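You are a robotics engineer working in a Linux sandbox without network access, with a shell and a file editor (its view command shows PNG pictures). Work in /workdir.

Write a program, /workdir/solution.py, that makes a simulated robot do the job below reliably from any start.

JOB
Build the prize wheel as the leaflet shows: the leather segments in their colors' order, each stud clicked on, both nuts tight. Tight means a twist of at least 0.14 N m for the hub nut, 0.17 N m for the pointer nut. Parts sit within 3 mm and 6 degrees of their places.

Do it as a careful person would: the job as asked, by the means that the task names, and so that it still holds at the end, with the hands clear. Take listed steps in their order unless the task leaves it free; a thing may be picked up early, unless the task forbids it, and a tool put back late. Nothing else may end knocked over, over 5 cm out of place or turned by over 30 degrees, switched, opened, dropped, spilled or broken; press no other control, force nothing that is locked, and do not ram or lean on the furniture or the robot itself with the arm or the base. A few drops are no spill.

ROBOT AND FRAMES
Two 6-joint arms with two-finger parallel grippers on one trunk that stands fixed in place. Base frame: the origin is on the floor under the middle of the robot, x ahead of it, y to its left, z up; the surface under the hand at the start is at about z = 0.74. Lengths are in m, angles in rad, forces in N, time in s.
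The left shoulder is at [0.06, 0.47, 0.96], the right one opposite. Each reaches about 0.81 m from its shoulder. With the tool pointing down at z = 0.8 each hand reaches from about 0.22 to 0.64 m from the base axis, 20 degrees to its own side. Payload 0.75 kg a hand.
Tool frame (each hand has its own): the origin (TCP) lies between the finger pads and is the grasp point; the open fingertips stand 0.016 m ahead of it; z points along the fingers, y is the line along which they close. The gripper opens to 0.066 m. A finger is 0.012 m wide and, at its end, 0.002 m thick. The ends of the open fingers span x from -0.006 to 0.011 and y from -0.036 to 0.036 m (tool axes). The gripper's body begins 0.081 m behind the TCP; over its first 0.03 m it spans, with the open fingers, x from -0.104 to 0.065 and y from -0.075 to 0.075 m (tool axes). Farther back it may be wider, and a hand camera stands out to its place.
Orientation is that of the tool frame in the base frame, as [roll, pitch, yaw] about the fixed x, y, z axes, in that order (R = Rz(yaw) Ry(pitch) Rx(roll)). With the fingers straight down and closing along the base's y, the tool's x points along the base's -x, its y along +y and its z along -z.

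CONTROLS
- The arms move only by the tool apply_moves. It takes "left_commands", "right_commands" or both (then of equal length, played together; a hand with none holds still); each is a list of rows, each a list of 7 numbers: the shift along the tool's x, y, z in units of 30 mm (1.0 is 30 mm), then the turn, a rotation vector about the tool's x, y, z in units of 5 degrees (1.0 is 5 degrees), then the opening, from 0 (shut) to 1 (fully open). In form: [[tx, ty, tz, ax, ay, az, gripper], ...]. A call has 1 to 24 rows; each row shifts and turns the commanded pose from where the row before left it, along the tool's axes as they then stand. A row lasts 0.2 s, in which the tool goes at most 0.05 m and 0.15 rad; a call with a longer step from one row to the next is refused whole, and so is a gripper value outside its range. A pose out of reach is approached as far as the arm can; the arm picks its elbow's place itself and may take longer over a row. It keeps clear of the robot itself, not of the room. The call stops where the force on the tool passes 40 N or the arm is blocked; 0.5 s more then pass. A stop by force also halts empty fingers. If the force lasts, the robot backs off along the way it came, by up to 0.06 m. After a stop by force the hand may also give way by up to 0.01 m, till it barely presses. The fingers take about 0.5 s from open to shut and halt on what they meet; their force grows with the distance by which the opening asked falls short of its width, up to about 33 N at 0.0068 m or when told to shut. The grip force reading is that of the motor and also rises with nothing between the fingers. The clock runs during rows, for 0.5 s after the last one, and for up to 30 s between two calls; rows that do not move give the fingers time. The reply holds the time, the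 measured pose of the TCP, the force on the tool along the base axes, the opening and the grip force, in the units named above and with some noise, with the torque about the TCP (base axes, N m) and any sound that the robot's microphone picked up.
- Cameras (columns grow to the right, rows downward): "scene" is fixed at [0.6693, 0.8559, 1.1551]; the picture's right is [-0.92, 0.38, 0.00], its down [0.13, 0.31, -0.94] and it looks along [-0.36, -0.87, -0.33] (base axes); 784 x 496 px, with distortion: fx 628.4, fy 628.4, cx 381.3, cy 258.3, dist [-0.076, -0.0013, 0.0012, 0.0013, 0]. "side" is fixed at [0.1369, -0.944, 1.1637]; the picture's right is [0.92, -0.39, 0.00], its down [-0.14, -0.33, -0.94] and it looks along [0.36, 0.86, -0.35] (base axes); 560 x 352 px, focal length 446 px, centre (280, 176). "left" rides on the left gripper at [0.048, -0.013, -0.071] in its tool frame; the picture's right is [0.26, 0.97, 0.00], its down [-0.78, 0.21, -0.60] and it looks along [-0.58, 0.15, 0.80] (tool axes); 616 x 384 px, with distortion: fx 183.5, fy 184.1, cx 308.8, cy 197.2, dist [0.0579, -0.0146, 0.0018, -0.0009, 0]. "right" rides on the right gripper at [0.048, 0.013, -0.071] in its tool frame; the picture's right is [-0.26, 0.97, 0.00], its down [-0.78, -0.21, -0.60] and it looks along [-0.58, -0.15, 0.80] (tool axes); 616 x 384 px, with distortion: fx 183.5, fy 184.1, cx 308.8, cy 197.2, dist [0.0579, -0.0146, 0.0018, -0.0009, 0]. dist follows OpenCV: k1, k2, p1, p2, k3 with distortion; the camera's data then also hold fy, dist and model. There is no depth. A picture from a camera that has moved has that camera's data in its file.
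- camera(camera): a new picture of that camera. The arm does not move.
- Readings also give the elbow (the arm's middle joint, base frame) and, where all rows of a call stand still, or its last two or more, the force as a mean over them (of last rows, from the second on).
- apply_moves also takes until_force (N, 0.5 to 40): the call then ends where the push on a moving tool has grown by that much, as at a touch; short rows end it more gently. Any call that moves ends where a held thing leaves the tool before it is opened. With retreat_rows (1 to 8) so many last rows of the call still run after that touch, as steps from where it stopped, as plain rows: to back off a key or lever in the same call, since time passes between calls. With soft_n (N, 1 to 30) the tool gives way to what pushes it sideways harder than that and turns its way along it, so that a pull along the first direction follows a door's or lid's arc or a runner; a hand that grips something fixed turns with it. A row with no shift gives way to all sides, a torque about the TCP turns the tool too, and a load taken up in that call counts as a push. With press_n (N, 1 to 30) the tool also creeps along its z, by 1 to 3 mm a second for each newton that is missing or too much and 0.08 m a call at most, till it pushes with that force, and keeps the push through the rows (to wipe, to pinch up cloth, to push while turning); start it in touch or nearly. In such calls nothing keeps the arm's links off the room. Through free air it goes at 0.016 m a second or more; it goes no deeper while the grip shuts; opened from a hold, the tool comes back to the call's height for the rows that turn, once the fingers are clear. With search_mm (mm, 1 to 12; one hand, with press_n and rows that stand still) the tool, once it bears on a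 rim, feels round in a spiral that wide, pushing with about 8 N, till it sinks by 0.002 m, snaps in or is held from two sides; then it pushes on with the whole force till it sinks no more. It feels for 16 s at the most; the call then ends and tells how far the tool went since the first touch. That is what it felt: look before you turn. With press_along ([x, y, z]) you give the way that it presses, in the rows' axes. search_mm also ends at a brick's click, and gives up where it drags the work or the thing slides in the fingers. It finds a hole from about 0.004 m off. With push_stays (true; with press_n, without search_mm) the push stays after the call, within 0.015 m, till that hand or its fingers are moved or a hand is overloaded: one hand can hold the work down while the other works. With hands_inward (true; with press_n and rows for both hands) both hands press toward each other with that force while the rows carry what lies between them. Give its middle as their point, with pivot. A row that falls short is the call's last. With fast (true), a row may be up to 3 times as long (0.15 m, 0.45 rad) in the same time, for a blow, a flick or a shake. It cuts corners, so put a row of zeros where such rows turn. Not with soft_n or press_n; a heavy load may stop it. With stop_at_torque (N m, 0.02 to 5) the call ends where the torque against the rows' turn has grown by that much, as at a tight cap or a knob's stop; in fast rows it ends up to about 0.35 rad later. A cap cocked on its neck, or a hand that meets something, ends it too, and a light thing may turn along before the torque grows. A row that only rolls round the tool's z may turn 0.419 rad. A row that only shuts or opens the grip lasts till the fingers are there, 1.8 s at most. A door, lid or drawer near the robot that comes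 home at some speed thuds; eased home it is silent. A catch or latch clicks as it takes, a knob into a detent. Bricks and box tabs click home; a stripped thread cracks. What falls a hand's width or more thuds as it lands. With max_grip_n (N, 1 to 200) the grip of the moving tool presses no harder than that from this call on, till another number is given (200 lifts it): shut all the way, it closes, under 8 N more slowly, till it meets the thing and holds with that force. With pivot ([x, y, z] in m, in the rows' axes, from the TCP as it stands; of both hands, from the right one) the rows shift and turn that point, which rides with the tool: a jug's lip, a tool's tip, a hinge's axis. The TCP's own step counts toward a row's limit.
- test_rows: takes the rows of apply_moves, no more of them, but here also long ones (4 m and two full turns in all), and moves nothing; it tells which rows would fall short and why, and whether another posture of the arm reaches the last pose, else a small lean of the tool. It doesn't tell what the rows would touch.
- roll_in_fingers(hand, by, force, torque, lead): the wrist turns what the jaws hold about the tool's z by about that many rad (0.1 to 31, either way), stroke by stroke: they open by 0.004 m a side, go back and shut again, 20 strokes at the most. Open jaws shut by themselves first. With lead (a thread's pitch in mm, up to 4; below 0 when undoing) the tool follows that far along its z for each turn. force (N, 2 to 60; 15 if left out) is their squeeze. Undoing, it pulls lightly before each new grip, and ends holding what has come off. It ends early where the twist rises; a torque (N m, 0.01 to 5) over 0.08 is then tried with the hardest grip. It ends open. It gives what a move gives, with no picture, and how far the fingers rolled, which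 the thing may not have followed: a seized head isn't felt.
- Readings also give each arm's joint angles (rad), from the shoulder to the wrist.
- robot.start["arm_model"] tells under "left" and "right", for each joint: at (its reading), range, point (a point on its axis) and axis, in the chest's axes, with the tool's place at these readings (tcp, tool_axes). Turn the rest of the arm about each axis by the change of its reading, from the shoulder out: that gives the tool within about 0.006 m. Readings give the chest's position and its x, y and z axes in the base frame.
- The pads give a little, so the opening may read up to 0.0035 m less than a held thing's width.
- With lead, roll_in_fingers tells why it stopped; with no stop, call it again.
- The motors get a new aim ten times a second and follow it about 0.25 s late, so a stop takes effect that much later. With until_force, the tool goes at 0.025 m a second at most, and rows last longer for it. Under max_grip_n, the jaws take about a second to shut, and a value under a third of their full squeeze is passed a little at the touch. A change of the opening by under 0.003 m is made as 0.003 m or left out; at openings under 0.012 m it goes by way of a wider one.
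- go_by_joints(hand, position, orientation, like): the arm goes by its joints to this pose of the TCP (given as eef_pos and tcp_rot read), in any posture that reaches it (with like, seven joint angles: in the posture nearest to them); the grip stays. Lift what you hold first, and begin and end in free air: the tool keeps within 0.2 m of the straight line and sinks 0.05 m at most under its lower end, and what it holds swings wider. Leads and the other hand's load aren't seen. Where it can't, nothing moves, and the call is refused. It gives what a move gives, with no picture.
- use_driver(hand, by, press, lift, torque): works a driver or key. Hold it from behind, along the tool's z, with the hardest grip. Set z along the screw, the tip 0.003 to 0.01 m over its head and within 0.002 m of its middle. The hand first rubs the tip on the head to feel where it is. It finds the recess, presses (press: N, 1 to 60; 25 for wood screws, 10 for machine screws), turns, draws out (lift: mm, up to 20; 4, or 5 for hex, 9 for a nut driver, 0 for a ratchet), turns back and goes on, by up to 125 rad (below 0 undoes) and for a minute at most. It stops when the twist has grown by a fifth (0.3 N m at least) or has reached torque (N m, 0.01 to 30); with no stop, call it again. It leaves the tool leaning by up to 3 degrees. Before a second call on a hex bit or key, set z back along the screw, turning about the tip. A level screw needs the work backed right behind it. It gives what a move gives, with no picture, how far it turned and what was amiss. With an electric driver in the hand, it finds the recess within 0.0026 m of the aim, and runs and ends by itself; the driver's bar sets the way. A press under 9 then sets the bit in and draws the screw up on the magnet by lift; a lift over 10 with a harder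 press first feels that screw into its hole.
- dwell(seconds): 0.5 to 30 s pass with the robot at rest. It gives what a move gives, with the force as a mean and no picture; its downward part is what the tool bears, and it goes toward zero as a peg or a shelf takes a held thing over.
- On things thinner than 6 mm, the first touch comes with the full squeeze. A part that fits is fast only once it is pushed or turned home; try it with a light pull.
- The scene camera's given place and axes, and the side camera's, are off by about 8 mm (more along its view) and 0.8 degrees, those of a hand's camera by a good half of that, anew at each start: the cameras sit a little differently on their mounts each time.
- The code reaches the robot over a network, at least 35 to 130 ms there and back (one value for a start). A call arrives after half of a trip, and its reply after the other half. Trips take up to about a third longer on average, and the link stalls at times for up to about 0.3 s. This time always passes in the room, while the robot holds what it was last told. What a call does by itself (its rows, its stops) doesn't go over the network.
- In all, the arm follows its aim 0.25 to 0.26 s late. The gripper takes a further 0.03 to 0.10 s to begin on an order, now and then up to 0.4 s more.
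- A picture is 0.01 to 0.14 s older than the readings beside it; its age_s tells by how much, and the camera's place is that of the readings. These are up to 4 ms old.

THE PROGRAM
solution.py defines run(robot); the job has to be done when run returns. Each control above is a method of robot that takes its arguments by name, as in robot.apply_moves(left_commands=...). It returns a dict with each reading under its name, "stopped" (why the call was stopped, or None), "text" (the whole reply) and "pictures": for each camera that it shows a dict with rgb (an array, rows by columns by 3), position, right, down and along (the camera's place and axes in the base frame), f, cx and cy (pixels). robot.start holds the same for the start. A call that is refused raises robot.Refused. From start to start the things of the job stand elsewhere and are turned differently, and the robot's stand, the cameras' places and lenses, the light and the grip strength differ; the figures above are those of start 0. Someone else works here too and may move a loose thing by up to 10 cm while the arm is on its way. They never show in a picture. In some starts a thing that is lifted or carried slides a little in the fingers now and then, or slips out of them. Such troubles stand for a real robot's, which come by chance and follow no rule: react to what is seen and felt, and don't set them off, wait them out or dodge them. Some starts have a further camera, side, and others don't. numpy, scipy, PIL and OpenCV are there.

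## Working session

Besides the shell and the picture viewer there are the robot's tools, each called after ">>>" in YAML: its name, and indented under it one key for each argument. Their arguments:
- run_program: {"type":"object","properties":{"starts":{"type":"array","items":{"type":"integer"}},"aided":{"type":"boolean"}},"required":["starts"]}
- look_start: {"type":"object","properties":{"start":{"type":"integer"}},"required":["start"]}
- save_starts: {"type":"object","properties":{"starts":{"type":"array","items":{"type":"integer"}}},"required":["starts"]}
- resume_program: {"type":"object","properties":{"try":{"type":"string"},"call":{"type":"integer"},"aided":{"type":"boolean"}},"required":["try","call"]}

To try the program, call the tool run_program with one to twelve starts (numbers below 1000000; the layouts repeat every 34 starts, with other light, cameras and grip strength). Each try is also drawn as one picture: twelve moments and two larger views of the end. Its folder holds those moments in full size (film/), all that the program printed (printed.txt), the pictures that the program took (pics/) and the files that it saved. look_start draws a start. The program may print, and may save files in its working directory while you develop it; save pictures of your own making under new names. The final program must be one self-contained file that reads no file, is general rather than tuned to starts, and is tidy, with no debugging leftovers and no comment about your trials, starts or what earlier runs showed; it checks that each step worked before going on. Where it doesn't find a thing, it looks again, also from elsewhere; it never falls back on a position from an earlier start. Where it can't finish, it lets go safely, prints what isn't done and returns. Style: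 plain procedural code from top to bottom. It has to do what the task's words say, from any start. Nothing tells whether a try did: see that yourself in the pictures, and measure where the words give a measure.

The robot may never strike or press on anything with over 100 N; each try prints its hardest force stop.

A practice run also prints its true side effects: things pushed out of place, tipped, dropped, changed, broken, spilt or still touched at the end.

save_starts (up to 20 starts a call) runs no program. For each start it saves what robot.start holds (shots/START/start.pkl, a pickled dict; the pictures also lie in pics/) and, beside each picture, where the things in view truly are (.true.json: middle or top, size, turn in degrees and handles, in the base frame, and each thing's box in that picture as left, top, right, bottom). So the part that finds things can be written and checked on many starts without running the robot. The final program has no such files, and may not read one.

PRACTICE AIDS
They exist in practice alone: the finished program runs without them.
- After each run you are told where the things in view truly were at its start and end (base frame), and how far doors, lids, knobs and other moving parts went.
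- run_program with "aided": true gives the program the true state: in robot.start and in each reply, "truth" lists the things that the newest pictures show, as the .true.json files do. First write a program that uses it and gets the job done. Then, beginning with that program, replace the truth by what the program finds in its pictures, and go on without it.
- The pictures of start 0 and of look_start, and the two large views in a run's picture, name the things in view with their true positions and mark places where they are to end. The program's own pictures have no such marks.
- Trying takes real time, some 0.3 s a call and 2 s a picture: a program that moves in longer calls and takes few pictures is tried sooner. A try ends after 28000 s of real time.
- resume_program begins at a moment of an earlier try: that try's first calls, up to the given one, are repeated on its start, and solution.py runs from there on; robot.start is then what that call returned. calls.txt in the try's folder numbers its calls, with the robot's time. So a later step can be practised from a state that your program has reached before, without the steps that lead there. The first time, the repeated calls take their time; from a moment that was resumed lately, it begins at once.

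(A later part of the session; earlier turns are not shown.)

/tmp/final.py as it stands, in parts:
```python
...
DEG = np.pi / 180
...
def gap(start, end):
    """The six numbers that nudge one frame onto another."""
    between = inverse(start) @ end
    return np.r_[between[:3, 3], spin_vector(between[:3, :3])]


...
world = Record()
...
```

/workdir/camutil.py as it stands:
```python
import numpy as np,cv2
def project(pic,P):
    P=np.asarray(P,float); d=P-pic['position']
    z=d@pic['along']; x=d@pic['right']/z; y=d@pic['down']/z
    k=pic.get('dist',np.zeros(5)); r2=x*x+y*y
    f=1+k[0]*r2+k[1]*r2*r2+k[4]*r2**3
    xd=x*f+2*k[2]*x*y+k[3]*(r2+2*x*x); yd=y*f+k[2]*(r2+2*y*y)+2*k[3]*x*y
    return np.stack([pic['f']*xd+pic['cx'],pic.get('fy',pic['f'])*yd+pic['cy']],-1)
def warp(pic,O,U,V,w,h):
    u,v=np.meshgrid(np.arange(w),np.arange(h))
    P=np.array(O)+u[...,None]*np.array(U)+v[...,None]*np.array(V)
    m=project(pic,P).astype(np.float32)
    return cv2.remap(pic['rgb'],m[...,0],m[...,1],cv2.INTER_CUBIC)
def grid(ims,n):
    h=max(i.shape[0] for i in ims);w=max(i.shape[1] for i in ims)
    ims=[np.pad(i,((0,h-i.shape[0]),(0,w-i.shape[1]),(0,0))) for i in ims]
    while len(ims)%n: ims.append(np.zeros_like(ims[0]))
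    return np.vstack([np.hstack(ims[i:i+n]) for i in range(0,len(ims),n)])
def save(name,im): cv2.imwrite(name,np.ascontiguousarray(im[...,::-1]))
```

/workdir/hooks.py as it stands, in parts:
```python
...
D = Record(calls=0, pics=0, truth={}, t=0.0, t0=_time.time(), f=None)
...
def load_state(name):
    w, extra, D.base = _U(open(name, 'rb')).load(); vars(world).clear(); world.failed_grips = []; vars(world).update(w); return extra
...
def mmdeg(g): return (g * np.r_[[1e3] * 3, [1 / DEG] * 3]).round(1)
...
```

View /tmp/a.png

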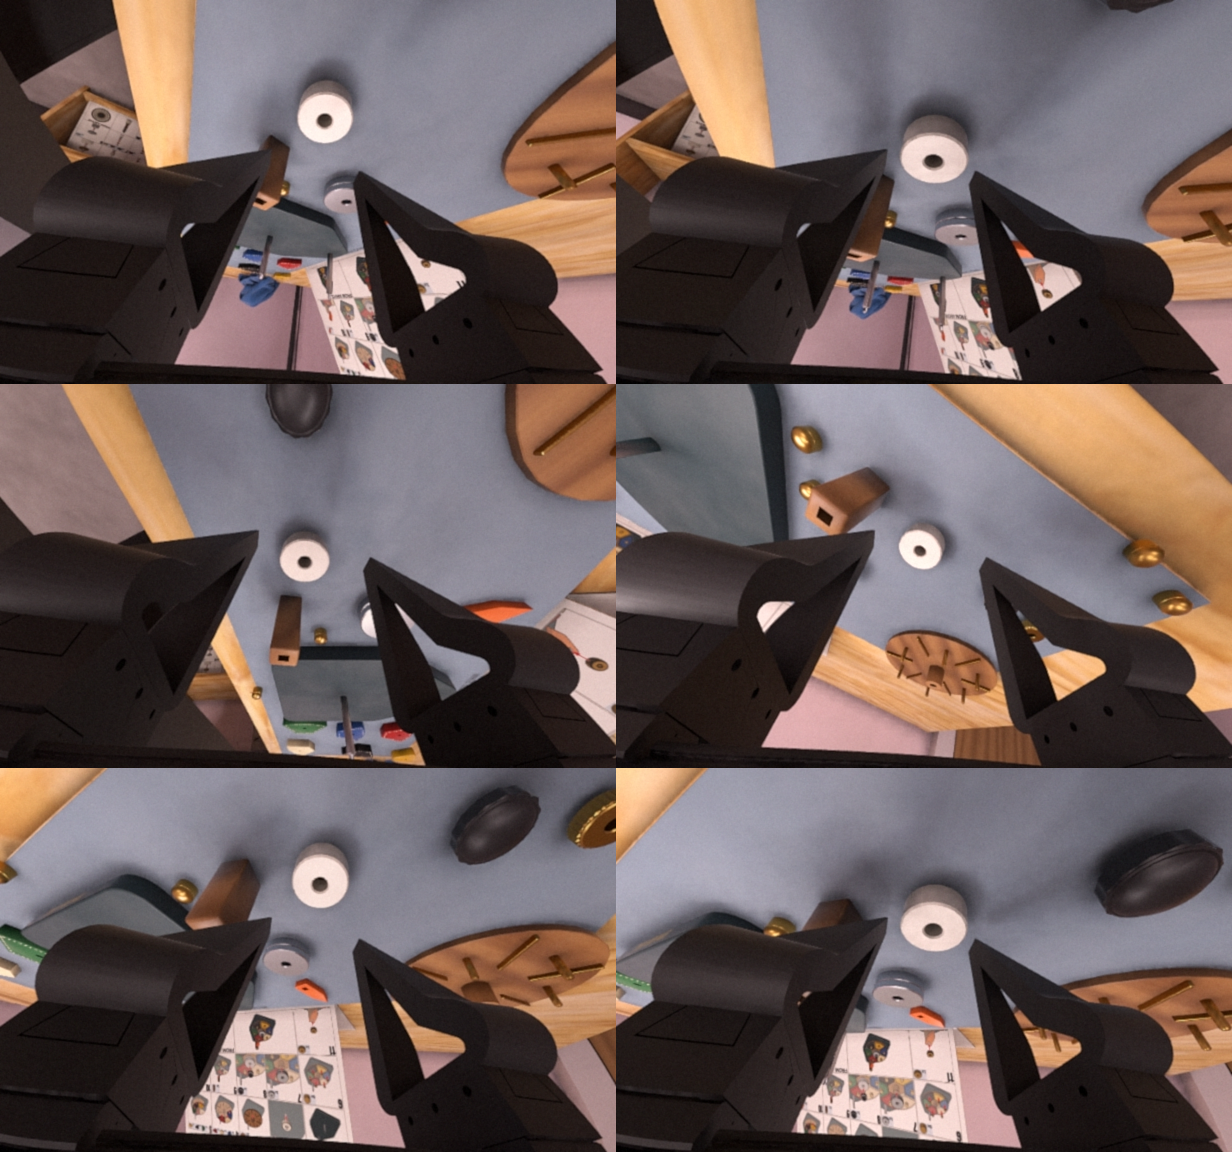

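```bash
cd /workdir && cat src/a_geometry.py src/e_survey.py
```

```text
"""Builds the prize wheel with two arms, guided by the two hand cameras.

A Kalman filter holds the places of all parts together with the errors of both arms. Every picture
refines it by fitting the parts' edges. Lengths are in metres, except that shapes are written in mm.
"""
import contextlib
import itertools

import cv2
import numpy as np
from scipy.spatial import ConvexHull
from scipy.spatial.transform import Rotation

MM = 0.001
DEG = np.pi / 180
X, Y, Z = np.eye(3)


class Record:
    """Named values."""

    def __init__(self, **values):
        self.__dict__.update(values)


class Trouble(Exception):
    """A step did not work out."""


# ---------------------------------------------------------------- poses (4 x 4 matrices)

def pose(position=(0, 0, 0), rotation=np.eye(3)):
    result = np.eye(4)
    result[:3, :3], result[:3, 3] = rotation, position
    return result


def spin(vector):
    return cv2.Rodrigues(np.asarray(vector, float))[0]


def spin_vector(rotation):
    return Rotation.from_matrix(rotation).as_rotvec()


def inverse(frame):
    return pose(-frame[:3, 3] @ frame[:3, :3], frame[:3, :3].T)


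def carry(frame, points):
    return np.asarray(points) @ frame[:3, :3].T + frame[:3, 3]


def nudge(frame, step):
    """The frame shifted and turned by six numbers in its own axes."""
    return frame @ pose(step[:3], spin(step[3:]))


def gap(start, end):
    """The six numbers that nudge one frame onto another."""
    between = inverse(start) @ end
    return np.r_[between[:3, 3], spin_vector(between[:3, :3])]


def adjoint(frame):
    """Maps a small nudge of a frame to the same motion in the axes the frame is given in."""
    result = np.kron(np.eye(2), frame[:3, :3])
    result[:3, 3:] = np.cross(frame[:3, 3], frame[:3, :3].T).T
    return result


def raised(frame, height):
    return pose(height * Z) @ frame


def turned(frame, angle):
    return frame @ pose(rotation=spin(angle * Z))


def backed(frame, distance):
    return frame @ pose(-distance * Z)


def heading(vector):
    return np.arctan2(vector[1], vector[0])


def wrap(angle, period=2 * np.pi):
    return (angle + period / 2) % period - period / 2


def lean(frame):
    """The angle between a frame's z and the vertical."""
    return np.arccos(np.clip(frame[2, 2], -1, 1))


def norm(vector):
    return np.linalg.norm(vector, axis=-1)


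# ---------------------------------------------------------------- shapes (mm)

def circle(radius, corners=24, x=0.0):
    angles = np.arange(corners) * 2 * np.pi / corners
    return np.c_[x + radius * np.cos(angles), radius * np.sin(angles)]


def mirrored(half):
    return np.array(list(half) + [(x, -y) for x, y in reversed(half)], float)


def square(half, x=0.0):
    return mirrored([(x + half, half), (x - half, half)])


def rounded(outline, radius):
    points = []
    for before, corner, after in zip(np.roll(outline, 1, 0), outline, np.roll(outline, -1, 0)):
        first = heading(corner - before)
        bend = wrap(heading(after - corner) - first)
        centre = corner + spin(first * Z)[:2, :2] @ [-radius * np.tan(bend / 2), radius]
        points += [centre + radius * np.array([np.sin(a), -np.cos(a)]) for a in first + np.linspace(0, bend, 6)]
    return np.array(points)


def level(outline, height):
    return np.c_[outline, np.full(len(outline), height)]


def prism(outline, bottom, top):
    return np.vstack([level(outline, bottom), level(outline, top)])


def lathed(profile, corners=24):
    return np.vstack([level(circle(radius, corners), height) for radius, height in profile])


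def solid(pieces, holes=(), width=0.0, symmetry=0):
    """A shape made of convex pieces, with the rims of its holes as further edges.

    width is the width at which it is gripped, symmetry the number of like turns (0 if round).
    """
    hulls, ends, normals, sharp = [], [], [], []
    for points in pieces:
        points = np.asarray(points, float) * MM
        hull = ConvexHull(points)
        middle = (points.min(0) + points.max(0)) / 2
        hulls.append(Record(points=points[hull.vertices], planes=np.unique(hull.equations.round(7), axis=0),
                            middle=middle, radius=norm(points - middle).max()))
        for face, neighbours in enumerate(hull.neighbors):
            for corner, other in enumerate(neighbours):
                pair = hull.equations[[face, other], :3]
                if other > face and pair[0] @ pair[1] < 0.99999:
                    first, last = points[np.delete(hull.simplices[face], corner)]
                    stops = np.linspace(first, last, int(norm(last - first) / 0.08) + 2)
                    for edge in zip(stops, stops[1:]):
                        ends.append(edge)
                        normals.append(pair)
                        sharp.append(pair[0] @ pair[1] < 0.6)
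    for rim in holes:
        for edge in zip(rim * MM, np.roll(rim, 1, 0) * MM):
            ends.append(edge)
            normals.append([Z if rim[0, 2] > 0 else -Z] * 2)
            sharp.append(True)
    points = np.vstack([hull.points for hull in hulls])
    middle = (points.min(0) + points.max(0)) / 2
    return Record(hulls=hulls, ends=np.array(ends), normals=np.array(normals), sharp=np.array(sharp), points=points,
                  middle=middle, radius=norm(points - middle).max(), height=points[:, 2].max(),
                  width=width * MM, symmetry=symmetry, holes=[rim * MM for rim in holes])


def bored(outline, height, hole, width, symmetry):
    return solid([prism(outline, 0, height)], [level(hole, height), level(hole, 0)], width, symmetry)


TABLE, MAT = 0.740, 0.752
MAT_SIZE = np.array([0.33, 0.84])
PIN_CIRCLE, POINTER_PIN = 66.3 * MM, 125.4 * MM
SEGMENT_ARC = [(91 * np.cos(a) - 66.3, 91 * np.sin(a)) for a in np.linspace(2, 28.1, 7) * DEG]
SHAPES = {
    'mat': solid([prism(mirrored([(165, 420), (-165, 420)]), 0, 12)], symmetry=2),
    'leaflet': solid([[(x, y, z) for x, z in ((-4, 0), (144, 260), (170, 0)) for y in (-215, 215)]], symmetry=1),
    'plinth': solid([prism(rounded(mirrored([(150, 25), (59.6, 95), (-95, 95)]), 19.7), 0, 19.4),
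                     prism(circle(4.8, 12), 19.4, 79.2), prism(circle(2.6, 8), 79.2, 85.5),
                     prism(square(3.65, 125.4), 19.4, 87.3), prism(circle(2.6, 8, 125.4), 87.3, 96)], [], 9.6, 1),
    'bush': bored(circle(19, 36), 16, circle(5.2), 38, 0),
    'disc': solid([prism(circle(93, 72), 0, 7.5), prism(circle(12.7), 7.5, 34)]
                  + [prism(circle(2.85, 10, 66.3), 7.5, 30) @ spin(k * 60 * DEG * Z) for k in range(6)]
                  + [prism(mirrored([(89.2, 1), (42.6, 1)]), 7.5, 11.8) @ spin((k * 60 + 30) * DEG * Z)
                     for k in range(6)], [level(circle(5.3), 34)], 26, 6),
    'segment': bored(mirrored(SEGMENT_ARC + [(-31.3, 16.8)]), 14, circle(3.1, 16), 56, 1),
    'stud': solid([lathed([(7.55, 0), (7.55, 10), (7.2, 11.6), (6.1, 13), (4.4, 14.1), (2.3, 14.9), (0.5, 15.1)], 20)],
                  [level(circle(3.1, 12), 0)], 15),
    'cover': solid([lathed([(26.2, 0), (26.2, 17), (7, 18)], 36)], [level(circle(6), 18), level(circle(6), 0)], 52),
    'hub nut': solid([lathed([(8, 0), (8, 7)], 16), lathed([(15, 7), (15, 18), (11, 22), (4, 24)])], width=30),
    'post': bored(square(10.9), 60, square(4), 22, 4),
    'arrow': bored(mirrored([(58.7, 0.3), (29.7, 12), (-11.3, 11.55)]), 10, square(4), 23.5, 1),
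    'pointer nut': solid([lathed([(7, 0), (7, 7)], 16), lathed([(12.5, 7), (12.5, 13), (11.1, 15.3)], 32)],
                         [level(circle(3.4), 15.3)], 24.5),
}


# One finger in the tool's axes, with y counted outward from its pad.
BLADE = np.array([(-1.2, 0.1, 16), (8.9, 0.1, 16), (-1.2, 2.1, 16), (8.9, 2.1, 16),
                  (-27.1, 7.2, -57), (12, 7.2, -57), (-27.1, 11.8, -57), (25, 28.7, -57)])
KNUCKLE = np.array([(x + 17.5, y, z - 49.7) for x, z in circle(10.5, 10) for y in (7, 27)])
FINGER_ROOT = np.array([(x, y, z) for x, z in ((-28, -57), (24, -57), (-32, -81), (36, -81)) for y in (7, 28)])
CUBE = np.array(list(itertools.product((-1, 1), repeat=3)))
FINGER = solid([(piece[:, None] + 0.9 * CUBE).reshape(-1, 3) for piece in (BLADE, KNUCKLE, FINGER_ROOT)])
BODY = np.array([(x, y, z) for x in (-104, 65) for y in (-75, 75) for z in (-81, -130)])
GRIPPER_CORNERS = np.vstack([BODY, [(x, y, 16) for x in (-2, 9) for y in (-36, 36)]]) * MM


CELL = 4 * MM
SEGMENTS = ('blue', 'cream', 'red', 'green', 'black', 'yellow')
STUDS = tuple(f'stud {number}' for number in range(1, 7))
PARTS = {'plinth': ('plinth', 'slate'), 'disc': ('disc', 'brown'), **{name: ('segment', name) for name in SEGMENTS},
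         'cover': ('cover', 'silver'), 'bush': ('bush', 'silver'), 'arrow': ('arrow', 'orange'),
         'post': ('post', 'brown'), 'hub nut': ('hub nut', 'black'), 'pointer nut': ('pointer nut', None),
         **{name: ('stud', None) for name in STUDS}}


def find_camera_mount(views):
    """Learns how a camera sits on its gripper from the fingers in its pictures."""
    view = Record(**vars(views[0]))
    view.rgb = np.percentile([other.rgb for other in views], 75, axis=0).astype(np.float32)
    camera, sides = view.hand.camera, finger_frames(np.eye(4), view.opening)
    blades = solid([carry(side, BLADE * MM) / MM for side in sides])
    blades.sharp[:] = False
    for reaches in ((24, 18, 12, 9, 6, 4), (4, 3, 2, 1.5)):
        tool = inverse(camera.local)
        rows = relative_sway(view.hand.wobble, camera)
        roots = [(solid([KNUCKLE * [1.1, 1, 1], FINGER_ROOT]), tool @ side) for side in sides]
        if reaches[0] > 4:
            fit = Record(frame=tool)
        fit = fit_shape(view, blades, fit.frame, tool, rows @ world.covariance @ rows.T, roots, reaches)
    if fit.score > 0.6:
        correct(0.5 * fit.rows @ rows, 0.5 * (fit.misses - fit.rows @ gap(fit.frame, tool)))
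    return fit.score


def find_mat(views):
    """Enters the mat where its outline holds the most of its own colour and the least of the table's."""
    corner, votes = np.array([0, -0.8]), np.zeros((250, 400), np.float32)
    for view in views:
        enter(view)
        ground = spot(view, pixel_grid(view), MAT)[0]
        near = view.inside & in_work_area(ground) & (norm(ground - place(view.hand.camera)[:3, 3]) < 0.45)
        for colour, vote in ((0, 1), (1, -1)):
            shown = cv2.erode((colour_map(view) == colour).astype(np.uint8), disk(3)) > 0
            cells = ((ground[shown & near, :2] - corner) / CELL).astype(int)
            votes[cells[:, 0], cells[:, 1]] += vote
    choices = []
    for yaw in range(-15, 16):
        turn = cv2.getRotationMatrix2D((200, 125), yaw, 1)
        square_on = cv2.warpAffine(votes.clip(-1, 1), turn, (400, 250), flags=cv2.WARP_INVERSE_MAP)
        _, merit, _, centre = cv2.minMaxLoc(cv2.blur(square_on, (MAT_SIZE[::-1] / CELL).astype(int) | 1))
        position = ((turn @ [*centre, 1])[::-1] + 0.5) * CELL + corner
        choices.append((merit, pose([*position, TABLE], spin(yaw * DEG * Z))))
    merit, frame = max(choices, key=lambda choice: choice[0])
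    if merit < 0.2:
        raise Trouble('the mat is not to be seen')
    mat = put_thing('mat', 'mat', frame, np.diag(np.square([6 * MM, 6 * MM, 0.1 * MM, 1e-4, 1e-4, 0.012])))
    for view in views:
        enter(view)
        track(view, mat)


def find_leaflet(views):
    """Enters the leaflet, behind the mat, where its rim shows as paper and the table round it does not."""
    rim = [(4, y, 7) for y in range(-200, 201, 20)]
    rim += [(0.577 * z, y, z) for z in range(10, 100, 10) for y in (-203, 203)]
    table = [(-8, y, 0) for y in range(-200, 201, 20)] + [(x, y, 0) for x in range(0, 27, 3) for y in (-222, 222)]
    frames = place(world.things['mat']) @ [pose([x * MM, y * MM, 0], spin(yaw * DEG * Z)) for x in range(165, 300, 6)
                                           for y in range(-120, 121, 8) for yaw in range(-16, 17, 2)]
    points = np.einsum('fij,pj->fpi', frames[:, :3, :3], np.array(rim + table) * MM) + frames[:, None, :3, 3]
    votes, weights = np.zeros((2, *points.shape[:2]))
    for view in views:
        enter(view)
        paper = np.isin(colour_map(view), [list(COLOURS).index(name) for name in ('silver', 'cream', 'black')])
        seen = carry(inverse(place(view.hand.camera)), points)
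        pixels = project(view, seen).astype(np.float32)
        shown = cv2.remap(open_pixels(view, blockers(view), 5), pixels, None, cv2.INTER_NEAREST)
        weight = shown * (seen[..., 2] > 0.02) / norm(seen) ** 2
        weights += weight
        votes += weight * cv2.remap(2 * np.float32(paper) - 1, pixels, None, cv2.INTER_LINEAR)
    merits = votes / (weights + 1) @ np.repeat([1, -1], len(rim))
    put_thing('leaflet', 'leaflet', frames[merits.argmax()], np.zeros((6, 6)))
    log('leaflet', merits.max() / len(rim) / 2, (inverse(place(world.things['mat'])) @ frames[merits.argmax()])[:2, 3])


def find_part(name, views, floor=MAT, tumbled=False, around=None):
    """Searches views for a part and enters it where it shows best. Tells whether it was found."""
    kind, colour = PARTS[name]
    skip = [world.things.get(name)] + [thing for thing in wheel() if floor > MAT and PARTS[thing.name][1] != colour]
    found = []
    for view in views:
        enter(view)
        found += search(view, kind, colour, skip, floor, tumbled, around)
    groups = [sorted((fit for fit in found if norm(fit.point - first.point) < doubt_of_place(first)),
                     key=lambda fit: -fit.merit) for first in found]
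    for hand in world.hands.values():
        recall(hand)
    group = max(groups, key=lambda fits: fits[0].merit + 0.1 * (fits[1].merit if fits[1:] else 0), default=None)
    if group is None or group[0].merit < 1.15:
        return False
    thing = put_thing(name, kind, group[0].rest, resting_doubt(SHAPES[kind], group[0].rest))
    for fit in group:
        if fit.merit > max(1.15, group[0].merit - 0.3):
            enter(fit.view)
            absorb(fit.view, thing, fit)
            recall(fit.view.hand)
    return True


def match_part(name, views, point):
    """Enters a small part as close views show it near a point. Tells whether it is there."""
    kind = PARTS[name][0]
    frame, merit = match_stance(views, SHAPES[kind], point, [world.things.get(name)])
    log('match', name, '%.2f lean %.0f' % (merit, lean(frame) / DEG), ((carry(frame, SHAPES[kind].middle) - point) * 1e3).round(1))
    if merit > 0.42:
        thing = put_thing(name, kind, frame, resting_doubt(SHAPES[kind], frame, 2 * MM, 0.15))
        for view in views:
            enter(view)
            track(view, thing)
    recall(views[0].hand)
    return merit > 0.42


def doubt_of_place(fit):
    return 0.012 if 'mat' in world.things else 0.05


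def study(views):
    """Works out the arms' errors, the mat and all parts from a round of pictures."""
    for hand in world.hands.values():
        own = [view for view in views if view.hand is hand]
        find_camera_mount(own)
        learn_cast(own)
    large = [name for name, (kind, _) in PARTS.items() if kind not in CIRCLES]
    for name in large:
        find_part(name, views)
    find_mat(views)
    find_leaflet(views)
    for name in large:
        if find_part(name, views):
            world.things[name].sure = True
    for kind in CIRCLES:
        for name, point in zip([name for name in PARTS if PARTS[name][0] == kind], round_spots(views, kind, [])):
            frame = rested(SHAPES[kind], np.eye(3), point)
            put_thing(name, kind, frame, resting_doubt(SHAPES[kind], frame, 3 * MM))
```

```bash
cd /workdir && cat src/b_arms.py src/c_edges.py; cat dev.py; cat hooks.py
```

```text
# ---------------------------------------------------------------- the arms' kinematics

SIDES = {'left': -1, 'right': 1}
LINKS = np.array([np.hypot(0.0595, 0.3), 0.3, 0.1997])
KINK = np.arctan2(0.0595, 0.3)
JOINT_RANGE = np.array([[-1.5, -1.7, 0.75, -1.55, 0.25, -2.85], [1.9, 1.19, 2.9, 1.55, 2.05, 2.85]])


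def chain(side, joints, links=LINKS):
    """The tool's pose from the shoulder, and the motions that its joints and link lengths cause."""
    frame, motions, stretches = np.eye(4), [], []
    for axis, angle, link in ((side * Z, joints[0], None), (Y, joints[1] + KINK, 0), (Y, joints[2] - KINK, 1),
                              (side * Z, joints[3], None), (Y, joints[4], None), (side * Z, joints[5], 2)):
        motions.append(adjoint(frame)[:, 3:] @ axis)
        frame = frame @ pose(rotation=spin(axis * angle))
        if link is not None:
            stretches.append(np.r_[frame[:3, 2], 0, 0, 0])
            frame = frame @ pose(links[link] * Z)
    return frame, np.array(motions + stretches).T


def joints_for(side, tool, links=LINKS):
    """The joint angles that put the tool at a pose from the shoulder, with the elbow up."""
    wrist = tool[:3, 3] - links[2] * tool[:3, 2]
    bend = np.arccos(np.clip((wrist @ wrist - links[:2] @ links[:2]) / (2 * links[0] * links[1]), -1, 1))
    upper = np.arctan2(norm(wrist[:2]), wrist[2]) - heading(links[:2] @ [[1, 0], [np.cos(bend), np.sin(bend)]])
    rest = (spin(heading(wrist) * Z) @ spin((upper + bend) * Y)).T @ tool[:3, :3]
    return np.array([side * heading(wrist), upper - KINK, bend + KINK, side * heading(rest[:2, 2]),
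                     np.arccos(np.clip(rest[2, 2], -1, 1)), side * np.arctan2(rest[2, 1], -rest[2, 0])])


def tool_axes(yaw, tilt=0.0, toward=None):
    """The tool pointing down with its camera looking along yaw, its tip then swung toward a heading."""
    toward = yaw if toward is None else toward
    return spin(tilt * np.array([np.sin(toward), -np.cos(toward), 0])) @ spin(yaw * Z) @ np.diag([-1.0, 1, -1])


# ---------------------------------------------------------------- the estimate of arms and things

WOBBLE = np.r_[[0.4 * MM] * 3, [0.0025] * 3]
world = Record()


def tool_reading(reply, name):
    return pose(reply[name + '_eef_pos'], Rotation.from_euler('xyz', reply[name + '_tcp_rot']).as_matrix())


def camera_reading(picture):
    axes = Rotation.from_matrix(np.c_[picture['right'], picture['down'], picture['along']])
    return pose(picture['position'], axes.as_matrix())


def begin_estimate(start):
    world.nodes, world.things, world.hands = [], {}, {}
    world.covariance = np.zeros((0, 0))
    for name, side in SIDES.items():
        shoulder = pose([0.06, -0.47 * side, 0.96])
        base = add_node(None, shoulder, np.r_[4 * MM, 3 * MM, 3 * MM, 0.005, 0.005, 0.003])
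        hand = add_node(base, np.eye(4), np.r_[[0.012] * 3, [0.04] * 3, [3 * MM] * 3])
        hand.name, hand.side, hand.shoulder, hand.errors, hand.held = name, side, shoulder, np.zeros(9), None
        hand.wobble = add_node(hand, np.eye(4), WOBBLE)
        hand.mount = inverse(tool_reading(start, name)) @ camera_reading(start['pictures'][name])
        hand.camera = add_node(hand.wobble, hand.mount, np.r_[[4 * MM] * 3, [0.008] * 3])
        hand.opening = start[name + '_grip_width']
        set_joints(hand, joints_for(side, inverse(shoulder) @ tool_reading(start, name)))
        world.hands[name] = hand


def add_node(parent, local, doubt):
    """A frame that rides on its parent, with its own errors in the filter."""
    size = len(world.covariance)
    node = Record(parent=parent, local=local, slot=slice(size, size + len(doubt)), errors=None)
    world.covariance = np.pad(world.covariance, (0, len(doubt)))
    world.nodes.append(node)
    forget(node, doubt)
    return node


def forget(node, doubt):
    world.covariance[node.slot] = world.covariance[:, node.slot] = 0
    loosen(node, doubt)


def loosen(node, doubt, frame=None):
    """Allows for a node having moved by so much, in its own axes or in those of a frame."""
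    axes = np.eye(len(doubt)) if frame is None else adjoint(inverse(place(node)) @ frame)
    world.covariance[node.slot, node.slot] += axes @ np.diag(np.square(doubt)) @ axes.T


def place(node):
    return np.eye(4) if node is None else place(node.parent) @ node.local


def middle(thing):
    return carry(place(thing), thing.shape.middle)


def sway(node):
    """How the filter's errors move a node, in base axes."""
    if node is None:
        return np.zeros((6, len(world.covariance)))
    result = sway(node.parent)
    if node.errors is None:
        result[:, node.slot] = adjoint(place(node))
    else:
        result[:, node.slot] = adjoint(place(node.parent)) @ node.motions
    return result


def relative_sway(node, other):
    """How the filter's errors nudge a node as seen from another."""
    return adjoint(inverse(place(node))) @ (sway(node) - sway(other))


def pose_arm(hand):
    hand.local, hand.motions = chain(hand.side, hand.joints + hand.errors[:6], LINKS + hand.errors[6:])


def set_joints(hand, joints):
    hand.joints = joints
    hand.wobble.local = np.eye(4)
    forget(hand.wobble, WOBBLE)
    pose_arm(hand)


def correct(rows, misses):
    """The filter's update from measurements that are scaled to a noise of one."""
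    spread = world.covariance @ rows.T
    gain = np.linalg.solve(rows @ spread + np.eye(len(rows)), spread.T).T
    world.covariance -= gain @ spread.T
    world.covariance = (world.covariance + world.covariance.T) / 2
    change = gain @ misses
    for node in world.nodes:
        if node.errors is None:
            node.local = nudge(node.local, change[node.slot])
        else:
            node.errors += change[node.slot]
            pose_arm(node)


def hang(node, parent):
    """From now on the node rides on another parent."""
    change = np.eye(len(world.covariance))
    change[node.slot] = relative_sway(node, parent)
    world.covariance = change @ world.covariance @ change.T
    node.local, node.parent = inverse(place(parent)) @ place(node), parent


def put_thing(name, kind, frame, covariance):
    """Enters a thing into the estimate, or starts anew with it."""
    thing = world.things.setdefault(name, world.things.get(name) or add_node(None, frame, np.zeros(6)))
    thing.name, thing.kind, thing.shape, thing.parent, thing.local = name, kind, SHAPES[kind], None, frame
    thing.score, thing.seen, thing.sure, thing.mounted, thing.fast = 0.0, None, False, False, False
    forget(thing, np.zeros(6))
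    world.covariance[thing.slot, thing.slot] = covariance
    return thing


# ---------------------------------------------------------------- fitting shapes to pictures

def make_view(hand, picture):
    """A picture without its distortion, with the arm's state when it was taken."""
    lens = np.array([[picture['f'], 0, picture['cx']], [0, picture.get('fy', picture['f']), picture['cy']], [0, 0, 1]])
    maps = cv2.initUndistortRectifyMap(lens, np.asarray(picture.get('dist', np.zeros(5)), float), None, lens,
                                       picture['rgb'].shape[1::-1], cv2.CV_32FC1)
    rgb = cv2.remap(picture['rgb'].astype(np.float32), *maps, cv2.INTER_CUBIC, borderMode=cv2.BORDER_REPLICATE)
    inside = cv2.remap(np.ones(rgb.shape[:2], np.uint8), *maps, cv2.INTER_NEAREST)
    tool = inverse(hand.shoulder) @ camera_reading(picture) @ inverse(hand.mount)
    return Record(hand=hand, joints=joints_for(hand.side, tool), opening=hand.opening, lens=lens,
                  rgb=cv2.GaussianBlur(rgb, (0, 0), 0.5), inside=cv2.erode(inside, np.ones((5, 5)), borderValue=0) > 0,
                  colours=None)


def enter(view):
    """Puts the arm of the estimate where it was for a view."""
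    set_joints(view.hand, view.joints)
    view.hand.opening = view.opening


def project(view, points):
    """The pixels of points that are given in the camera's axes."""
    return (points / np.maximum(points[..., 2:], 1e-3)) @ view.lens[:2].T


def finger_frames(tool, opening):
    return [tool @ pose(side * opening / 2 * Y, np.diag([1, side, 1])) for side in (1, -1)]


def blockers(view, skip=()):
    """The fingers and all known things, as shapes and frames in the camera's axes."""
    to_camera = inverse(place(view.hand.camera))
    found = [(FINGER, frame) for frame in finger_frames(inverse(view.hand.camera.local), view.opening)]
    return found + [(thing.shape, to_camera @ place(thing)) for thing in world.things.values() if thing not in skip]


def near_rays(eye, rays, ball):
    along = np.clip(rays @ (ball.middle - eye) / np.square(rays).sum(1), 0, 1)
    return norm(eye + along[:, None] * rays - ball.middle) < ball.radius + 3 * MM


def hidden(points, bodies, margin):
    """Which points the bodies, grown by a margin, hide from the camera."""
    result = np.zeros(len(points), bool)
    for shape, frame in bodies:
        eye, rays = -frame[:3, 3] @ frame[:3, :3], points @ frame[:3, :3]
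        if not near_rays(eye, rays, shape).any():
            continue
        for hull in shape.hulls:
            near = near_rays(eye, rays, hull)
            slope = rays[near] @ hull.planes[:, :3].T + 1e-12
            reach = (margin - hull.planes[:, 3] - hull.planes[:, :3] @ eye) / slope
            result[near] |= np.where(slope < 0, reach, 0).max(1) < np.where(slope > 0, reach, 1).min(1).clip(max=0.995)
    return result


def visible_edges(view, shape, frame, others):
    """Points along the edges of a shape that the view shows, and the edges' directions."""
    eye = -frame[:3, 3] @ frame[:3, :3]
    facing = np.einsum('ej,ekj->ek', eye - shape.ends[:, 0], shape.normals) > 0
    ends = shape.ends[(facing[:, 0] != facing[:, 1]) | (facing[:, 0] & shape.sharp)]
    span = ends[:, 1] - ends[:, 0]
    lengths = norm(np.cross(span, ends[:, 0] - eye)) / norm(ends - eye).prod(1) * view.lens[0, 0]
    totals = np.cumsum(lengths)
    stations = np.arange(0.5, totals[-1], max(1.5, totals[-1] / 600))
    edge = np.searchsorted(totals, stations)
    points = ends[edge, 1] - span[edge] * ((totals[edge] - stations) / lengths[edge])[:, None]
    seen = carry(frame, points)
    column, row = np.clip(project(view, seen).round(), 0, np.array(view.inside.shape[::-1]) - 1).astype(int).T
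    keep = view.inside[row, column] & (seen[:, 2] > 0.02)
    own = ~hidden(seen, [(shape, frame)], -0.15 * MM)
    keep &= own
    keep[keep] = ~hidden(seen[keep], others, 0.0)
    return points[keep], span[edge][keep], keep.sum() / max(own.sum(), 1)


def find_edges(view, pixels, across, reach):
    """How far along `across` the picture has an edge near each pixel, and how strong it is."""
    steps = np.arange(-reach - 1, reach + 1.01, 0.5)
    line = pixels[:, None] + steps[:, None] * across[:, None]
    along = (across @ [[0, 1], [-1, 0]])[:, None]
    profile = sum(cv2.remap(view.rgb, (line + shift * along).astype(np.float32), None, cv2.INTER_CUBIC,
                            borderMode=cv2.BORDER_REPLICATE) for shift in (-0.8, 0, 0.8)) / 3
    slope = norm(profile[:, 2:] - profile[:, :-2])
    before, here, after = slope[:, :-2], slope[:, 1:-1], slope[:, 2:]
    merit = ((here >= before) & (here > after)) * np.minimum(here, 40) * np.exp(-1.5 * (steps[2:-2] / reach) ** 2)
    best = np.arange(len(pixels)), merit.argmax(1)
    bend = np.minimum(before[best] - 2 * here[best] + after[best], -1e-6)
    offset = np.clip(0.25 * (before[best] - after[best]) / bend, -0.5, 0.5)
    return steps[2:-2][best[1]] + offset, here[best] * (merit[best] > 0)


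def edge_rows(view, frame, points, spans):
    """The pixels of edge points, the directions across the edges, and how far nudges move them that way."""
    seen = carry(frame, points)
    pixels = project(view, seen)
    tangents = project(view, carry(frame, points + 1e-3 * spans)) - pixels
    across = tangents @ [[0, 1], [-1, 0]] / (norm(tangents)[:, None] + 1e-12)
    pull = (across @ view.lens[:2] - (across * pixels).sum(1)[:, None] * Z) / seen[:, 2:] @ frame[:3, :3]
    return pixels, across, np.c_[pull, np.cross(points, pull)]


def fit_shape(view, shape, frame, expected, doubt, others, reaches):
    """Moves a shape, given in the camera's axes, onto the picture's edges; doubt is expected's covariance."""
    stiffness = np.linalg.inv(doubt + 1e-12 * np.eye(6))
    for reach in reaches:
        points, spans, shown = visible_edges(view, shape, frame, others)
        if len(points) < 10:
            return None
        pixels, across, rows = edge_rows(view, frame, points, spans)
        offsets, strengths = find_edges(view, pixels, across, reach)
        step = np.zeros(6)
        for _ in range(4):
            weights = np.minimum(strengths / 20, 1) ** 2 / (1 + ((offsets - rows @ step) / (0.35 * reach)) ** 2)
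            weights *= 1 / (0.3 * reach) ** 2 / (3 + len(points) / 40)
            step = np.linalg.solve(rows.T @ (rows * weights[:, None]) + stiffness,
                                   rows.T @ (weights * offsets) + stiffness @ gap(frame, expected))
        frame, offsets = nudge(frame, step), offsets - rows @ step
    packed = np.linalg.qr(np.c_[rows, offsets] * np.sqrt(weights)[:, None], mode='r')[:6]
    score = np.mean(np.minimum(strengths / 12, 1) / (1 + (offsets / 0.8) ** 4))
    return Record(frame=frame, rows=packed[:, :6], misses=packed[:, 6], score=score, shown=shown, count=len(points))


def absorb(view, thing, sighting):
    """Lets the filter learn from a fitted shape, unless it contradicts what is known."""
    camera = view.hand.camera
    expected = inverse(place(camera)) @ place(thing)
    period = 2 * np.pi / thing.shape.symmetry if thing.shape.symmetry else 1e-3
    turn = pose(rotation=spin(round(heading((inverse(sighting.frame) @ expected)[:, 0]) / period) * period * Z))
    rows = sighting.rows @ adjoint(turn) @ relative_sway(thing, camera)
    misses = sighting.misses - sighting.rows @ adjoint(turn) @ gap(sighting.frame @ turn, expected)
    # Blur changes a thing's apparent size, so that tells little about a small thing's distance.
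    ray = carry(sighting.frame, thing.shape.middle) @ sighting.frame[:3, :3]
    blur = sighting.rows[:, :3] @ ray * 0.2 * MM / thing.shape.radius
    scaling = np.linalg.inv(np.linalg.cholesky(np.eye(6) + np.outer(blur, blur)))
    rows, misses = scaling @ rows, scaling @ misses
    surprise = misses @ np.linalg.solve(rows @ world.covariance @ rows.T + np.eye(6), misses)
    if surprise < 60:
        correct(rows, misses)
    return surprise < 60


def track(view, thing, least_score=0.0):
    """Fits a known thing where it is expected. Tells whether the view bears it out, or None if it can't tell."""
    riders = [other for other in world.things.values() if other.parent is thing and thing.kind == 'disc']
    shape = thing.shape
    if riders:
        shape = solid([hull.points / MM for hull in shape.hulls]
                      + [carry(rider.local, rider.shape.points) / MM for rider in riders])
    expected = inverse(place(view.hand.camera)) @ place(thing)
    rows = relative_sway(thing, view.hand.camera)
    doubt = rows @ world.covariance @ rows.T
    others = blockers(view, [thing] + riders)
    points, spans, shown = visible_edges(view, shape, expected, others)
    if len(points) < 15 or shown < 0.3 and len(points) < 80:
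        return None
    sizes, axes = np.linalg.eigh(doubt)
    root = axes * np.sqrt(sizes.clip(0))
    effects = edge_rows(view, expected, points, spans)[2] @ root
    ways = np.linalg.svd(effects, full_matrices=False)[2]
    moves = np.percentile(abs(effects @ ways.T), 90, axis=0)
    reaches = [reach for reach in (9, 6, 4) if reach < 2.5 * norm(moves)] + [3, 2, 1.5]
    starts = [nudge(expected, root @ way * side * pixels / move) for pixels in (7, 14, 21, 28) for side in (1, -1)
              for way, move in zip(ways[:3], moves) if pixels < 2.2 * move]
    best = None
    for start in [expected] + starts[:12]:
        fit = fit_shape(view, shape, start, expected, doubt, others, reaches)
        if fit and (best is None or fit.score > best.score):
            best = fit
        if best and best.score > 0.85:
            break
    thing.score = best.score if best else 0.0
    least_score = max(least_score, 0.45 if riders or thing.kind == 'stud' else 0.55)
    return bool(thing.score > least_score and absorb(view, thing, best))
import os,glob,pickle,sys
os.environ['OMP_NUM_THREADS']='1';os.environ['OPENBLAS_NUM_THREADS']='1'
exec(compile(''.join(open(f).read() for f in sorted(glob.glob('/workdir/src/*.py'))+['/workdir/hooks.py']),'core','exec'))
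cv2.setNumThreads(1)
from camutil import grid,save
np.set_printoptions(precision=3,suppress=True,linewidth=200)
START0=pickle.load(open('/workdir/shots/0/start.pkl','rb'))
def overlay(view,bodies,k=2,others=None,col=(0,255,0),im=None,gamma=1):
    if im is None: im=cv2.resize((255*(view.rgb.clip(0,255)/255)**gamma).astype(np.uint8),None,fx=k,fy=k,interpolation=cv2.INTER_CUBIC)
    for i,(shape,frame) in enumerate(bodies):
        p,_,_=visible_edges(view,shape,frame,bodies[:i]+bodies[i+1:] if others is None else others)
        for u in project(view,carry(frame,p)):
            a=np.round((u+0.5)*k-0.5).astype(int)
            if 0<=a[1]<im.shape[0] and 0<=a[0]<im.shape[1]: im[a[1],a[0]]=col
    return im
def logview(l):
    h=world.hands[l['cam']];h.opening=l['r'][l['cam']+'_grip_width'];return make_view(h,l['pic'])
def truth_err(T,quiet=False):
    out=[]
    for t in T:
        w=t['name'].split();n=w[0] if 'segment' in w else w[-1]
        c=[x for k,x in world.things.items() if k.split()[0]==n]
        if not c: out.append(n+':MISSING');continue
        th=min(c,key=lambda x:norm(carry(place(x),x.shape.middle)-t['centre']));F=place(th);e=(carry(F,th.shape.middle)-t['centre'])*1e3
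        out.append('%s(%.0f %.0f %.0f%s)'%(n,*e,' t%.0f/%d'%(lean(F)/DEG,t['tilt']) if t['tilt'] or lean(F)>2*DEG else ''))
    return ' '.join(out)
def scene(view,k=1,**kw):
    enter(view);b=blockers(view);return overlay(view,b,k,**kw)
RUNS25=[137,139,140,141,146,148,153,157,159,162,166,167]
def load25(s):
    D.robot=None
    views,low,close,studs,shift=load_state(f'/workdir/runs/025_start{s}/data.pkl')
    for v in views+low+[v for c in close for v in c[2]]: v.rgb=v.rgb.astype(np.float32)
    return views,low,close,studs,shift
def crop_at(v,point,k=3,half=24,bodies=(),gamma=0.8):
    enter(v);C=inverse(place(v.hand.camera));u=project(v,carry(C,point)).round().astype(int)
    im=overlay(v,[(s,C@F) for s,F in bodies],k,others=blockers(v,[t for t in world.things.values() if t.kind=='stud']),gamma=gamma)
    im=np.pad(im,((half*k,half*k),(half*k,half*k),(0,0)))
    if not (0<=u[0]<616 and 0<=u[1]<384): return np.zeros((2*half*k,2*half*k,3),np.uint8)
    return im[u[1]*k:(u[1]+2*half)*k,u[0]*k:(u[0]+2*half)*k].copy()


# ================= development hooks
import os, sys, pickle, types, time as _time, traceback
np.set_printoptions(precision=3, suppress=True, linewidth=200)
cv2.setNumThreads(1)
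_m = types.ModuleType('rec'); _m.Record = Record; Record.__module__ = 'rec'; sys.modules['rec'] = _m
D = Record(calls=0, pics=0, truth={}, t=0.0, t0=_time.time(), f=None)
def log(*a):
    D.f.write('[%d %.0f] ' % (D.calls, D.t) + ' '.join(str(x) for x in a) + '\n'); D.f.flush()
class _P(pickle.Pickler):
    def persistent_id(self, o):
        if isinstance(o, Proxy): return 'robot'
        if isinstance(o, Record) and hasattr(o, 'hulls'):
            return next((k for k, s in SHAPES.items() if s is o), None)
        if isinstance(o, dict) and 'text' in o and 'stopped' in o: return 'none'
class _U(pickle.Unpickler):
    def persistent_load(self, k): return D.robot if k == 'robot' else SHAPES.get(k)
def save_state(name, extra=None):
    with open(name, 'wb') as f: _P(f).dump((vars(world), extra, D.calls))
def load_state(name):
    w, extra, D.base = _U(open(name, 'rb')).load(); vars(world).clear(); world.failed_grips = []; vars(world).update(w); return extra
class Proxy:
    def __init__(self, r): self.r = r; self.start = r.start; self.Refused = r.Refused
    def __getattr__(self, n):
        def f(**k):
            r = getattr(self.r, n)(**k); D.calls += 1; D.t = r.get('time', D.t)
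            if r.get('truth'): D.truth = r['truth']
            if n == 'camera': D.picture = r['pictures'][k['camera']]
            elif n != 'test_rows':
                odd = [l for l in r['text'].split('\n') if not l.startswith(('time', 'left_', 'right_', 'chest', 'left joints', 'right joints', 'stops so far'))]
                if odd or r['stopped']: log('   REPLY', n, {a: b for a, b in k.items() if 'commands' not in a and a != 'press_along'}, odd)
            return r
        return f
_snap = snap
def snap(hand):
    v = _snap(hand); D.pics += 1
    save_state('snap%03d.pkl' % D.pics, (hand.name, D.picture, D.truth)); return v
_drive = drive; D.drives = []
def drive(hand, path, **o):
    before = hand.command.copy(), hand.joints.copy(); ok = _drive(hand, path, **o)
    D.drives.append((D.calls, hand.name, np.r_[force(hand), hand.reply[hand.name + '_wrist_torque']], hand.held and hand.held.kind, before, np.array(path), hand.joints.copy(), hand.slack.copy())); return ok
def force(hand): return np.array(hand.reply[hand.name + '_ft_force'])
def mmdeg(g): return (g * np.r_[[1e3] * 3, [1 / DEG] * 3]).round(1)
def mark(name):
    save_state('st_%s.pkl' % name); log('STATE', name, 'call', D.calls)
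def truth_line(names=None):
    out = []
    for t in D.truth:
        w = t['name'].split(); n = w[0] if 'segment' in w else w[-1]
        if names is None or n in names: out.append('%s %s y%d t%d z%s' % (n, t['centre'], t['yaw'], t['tilt'], t['foot_top_z'][0]))
    return '; '.join(out)
def truth_near(thing):
    c = [(norm(middle(thing) - t['centre']), t) for t in D.truth if thing.name.split()[0] in t['name'].split() or thing.name == 'plinth']
    if not c: return 'T:none'
    d, t = min(c, key=lambda x: x[0])
    return 'T:far' if d > 0.03 else 'T:%s y%d t%d z%s' % (((t['centre'] - middle(thing)) * 1e3).round(0), t['yaw'], t['tilt'], t['foot_top_z'])
_run = globals().get('run')
def run(robot):
    D.robot = Proxy(robot); D.f = open('log.txt', 'w')
    try:
        experiment(D.robot)
    except Exception:
        log(traceback.format_exc()); print(traceback.format_exc()[-120:])
    pickle.dump(D.drives, open('drives.pkl', 'wb')); save_state('st_end.pkl')
    log('END', D.pics, 'pics', '%.0f s real' % (_time.time() - D.t0)); print('calls', D.calls, 'pics', D.pics, 'real %.0f' % (_time.time() - D.t0))
```

```bash
cd /workdir && cat > t100.py <<'E'
from dev import *
D.robot=None
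def show(path):
    load_state(path)
    for h in world.hands.values():
        print(h.name,'cam',mmdeg(gap(h.mount,h.camera.local)),'base',mmdeg(gap(h.shoulder,h.parent.local)),'err',(h.errors[:6]/DEG).round(1),(h.errors[6:]*1e3).round(1))
for p in sys.argv[1:]:
    print(p);show(p)
E
python3 t100.py runs/037_start*/st_survey.pkl runs/037_start288/st_end.pkl
```

```text
runs/037_start273/st_survey.pkl
left cam [-2.3  5.6 -8.8 -0.3  0.2 -0.1] base [-0.6  0.8  1.9 -0.1  0.1  0. ] err [-0.7 -0.3  0.2  2.3 -1.9 -2.4] [ 0.6  1.6 -0.2]
right cam [ 0.3 -2.3 10.8 -0.3  0.7  0.4] base [-3.2 -4.8  0.5  0.1  0.1  0. ] err [ 0.  -0.   0.  -0.4 -2.3  1.6] [ 0.6  2.5 -1.2]
runs/037_start278/st_survey.pkl
left cam [  0.8   2.  -13.2   0.3   0.2  -0.3] base [-2.2  0.9  2.   0.2 -0.  -0.1] err [ 1.5  0.  -0.3 -5.9 -1.   0.5] [1.9 0.4 2.7]
right cam [ 6.2  1.9  4.2 -0.2 -0.4  0.4] base [ 3.4 -1.2  1.2  0.  -0.2 -0. ] err [-0.4  0.2  0.1  2.1 -0.8 -2.5] [ 1.4  2.8 -1.1]
runs/037_start282/st_survey.pkl
left cam [ 5.6 -1.5 -2.5 -0.4  0.1  0. ] base [1.9 2.7 2.2 0.  0.3 0. ] err [-0.8 -0.4  0.2  0.8  0.5 -1.2] [0.7 2.7 0.1]
right cam [ 1.1 -2.2 -0.8 -0.3  0.3 -0.1] base [ 0.8 -5.2 -0.5  0.1  0.1 -0.1] err [-1.1 -0.3 -0.7  5.2 -1.4 -0.2] [0.7 1.1 2.2]
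runs/037_start284/st_survey.pkl
left cam [-1.6 -2.8 -4.3  0.   0.2  0. ] base [-4.1  4.5 -0.  -0.  -0.  -0. ] err [ 0.4  0.1 -0.2 -0.8 -0.9  1.5] [2.4 0.3 0.6]
right cam [-0.5  3.2 -2.8 -0.3  0.5 -0.1] base [ 1.9 -2.6  1.   0.2 -0.1 -0.1] err [-0.8  0.   0.3  2.8  0.5 -0.2] [ 1.6  1.  -0.9]
runs/037_start285/st_survey.pkl
left cam [-4.2  0.3 -5.7 -0.5  0.5 -0.1] base [-1.4  0.7  2.1  0.2 -0.2 -0. ] err [ 0.4  0.   0.3 -2.  -0.7  0.5] [ 0.9  1.4 -0.3]
right cam [-2.5 -0.7 -1.7 -0.2 -0.2  0.5] base [-0.4 -2.7 -1.   0.  -0.1 -0. ] err [-0.4  0.1 -0.2  2.1 -0.6  1.9] [2.4 1.5 0.5]
runs/037_start286/st_survey.pkl
left cam [ 4.7 -0.3  0.8  0.3 -0.1 -0.7] base [ 1.   0.   1.6 -0.   0.2  0. ] err [-0.2 -0.3 -0.1  2.6  0.2 -0.2] [0.3 1.2 0.1]
right cam [ 2.5  2.9 -2.5 -0.4 -0.4  0.4] base [-8.8 -3.6 -0.8 -0.2  0.   0. ] err [ 0.3  0.  -0.2 -2.9 -0.2 -1.2] [ 1.4  0.1 -0.4]
runs/037_start287/st_survey.pkl
left cam [ -5.7  -3.1 -11.   -0.1   0.3  -0.1] base [ 0.3  0.1 -0.5 -0.1  0.1 -0. ] err [ 0.5  0.2 -0.2 -0.8 -0.9 -3.1] [ 2.2  0.5 -1.4]
right cam [ 1.8 -0.2  7.9 -0.   0.1  0.6] base [-2.6 -2.8 -0.5 -0.   0.1  0. ] err [ 0.2  0.1 -0.6 -1.4 -0.3  4.9] [ 0.6  1.2 -0.3]
runs/037_start288/st_survey.pkl
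left cam [-1.7 -3.2 -9.7 -0.3 -0.2 -0.1] base [ 5.5  1.2  3.6 -0.2  0.2  0. ] err [-0.5 -0.4 -0.2  1.4  1.1 -1.2] [ 2.1  0.3 -3.1]
right cam [-0.4 -0.3  7.9  0.  -0.5  0.1] base [-3.1 -5.1  0.3  0.1  0.1  0. ] err [ 0.  -0.2  0.2 -0.3 -1.9 -0.8] [ 1.9  2.4 -1.3]
runs/037_start289/st_survey.pkl
left cam [ 2.5 -3.9 -6.6  0.1  0.2 -0.1] base [-2.1  2.2 -0.3  0.1 -0.  -0. ] err [ 0.6  0.1 -0.3 -2.1 -0.9 -0.9] [1.2 1.4 1. ]
right cam [ 1.5  1.6 -2.8 -0.1  0.3 -0.2] base [ 2.7 -0.3  0.3  0.1  0.5 -0. ] err [-0.2 -0.2 -0.5  0.7  0.6 -2.3] [ 1.   1.6 -0.2]
runs/037_start290/st_survey.pkl
left cam [ 2.7  0.1 -0.1 -0.3 -0.3 -0.1] base [ 2.5 -2.   2.2  0.3  0.2 -0.1] err [ 1.  -0.2 -0.1 -1.1  0.6  0.4] [0.8 1.2 0.3]
right cam [ -1.6  -5.8 -12.4  -0.1  -0.3   0.4] base [-6.9 -3.8  0.9 -0.1 -0.1 -0. ] err [-0.2  0.2  0.1 -1.3  0.6  1.2] [ 1.   1.1 -0.5]
runs/037_start291/st_survey.pkl
left cam [-3.3 -1.3 -7.7  0.4  0.3  0.1] base [-4.7  2.3  0.6  0.1 -0.2 -0. ] err [ 0.1 -0.   0.1  0.2 -1.4 -2.2] [1.4 0.2 0.7]
right cam [0.7 1.4 3.9 0.1 0.3 0.1] base [ 0.6 -4.5  0.6  0.2  0.4 -0.1] err [-1.  -0.3  0.3  3.1  1.   0.5] [ 0.8  2.2 -1.5]
runs/037_start292/st_survey.pkl
left cam [ 2.   4.2 -6.2  0.2  0.6 -0.1] base [-3.6  3.7  1.2 -0.1  0.4 -0. ] err [ 0.3  0.1 -0.4 -1.2  0.3 -0.1] [ 2.3  1.3 -1.1]
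right cam [0.5 0.4 8.1 0.4 0.1 0.1] base [ 0.8 -2.8  0.6  0.  -0.  -0. ] err [-0.3  0.3  0.   0.8  1.1 -0.6] [ 3.8  1.3 -0.8]
runs/037_start288/st_end.pkl
left cam [ -1.8  -1.6 -12.8  -0.4  -0.2  -0.1] base [ 5.5  1.7  2.2 -0.3  0.4  0. ] err [-0.4 -0.3  0.1  1.3  0.7 -1. ] [ 1.6  1.2 -5. ]
right cam [-0.4 -0.3  7.9  0.  -0.5  0.1] base [-3.1 -5.1  0.3  0.1  0.1  0. ] err [ 0.1 -0.2  0.2 -0.2 -1.9 -0.8] [ 1.7  2.3 -1.3]
```

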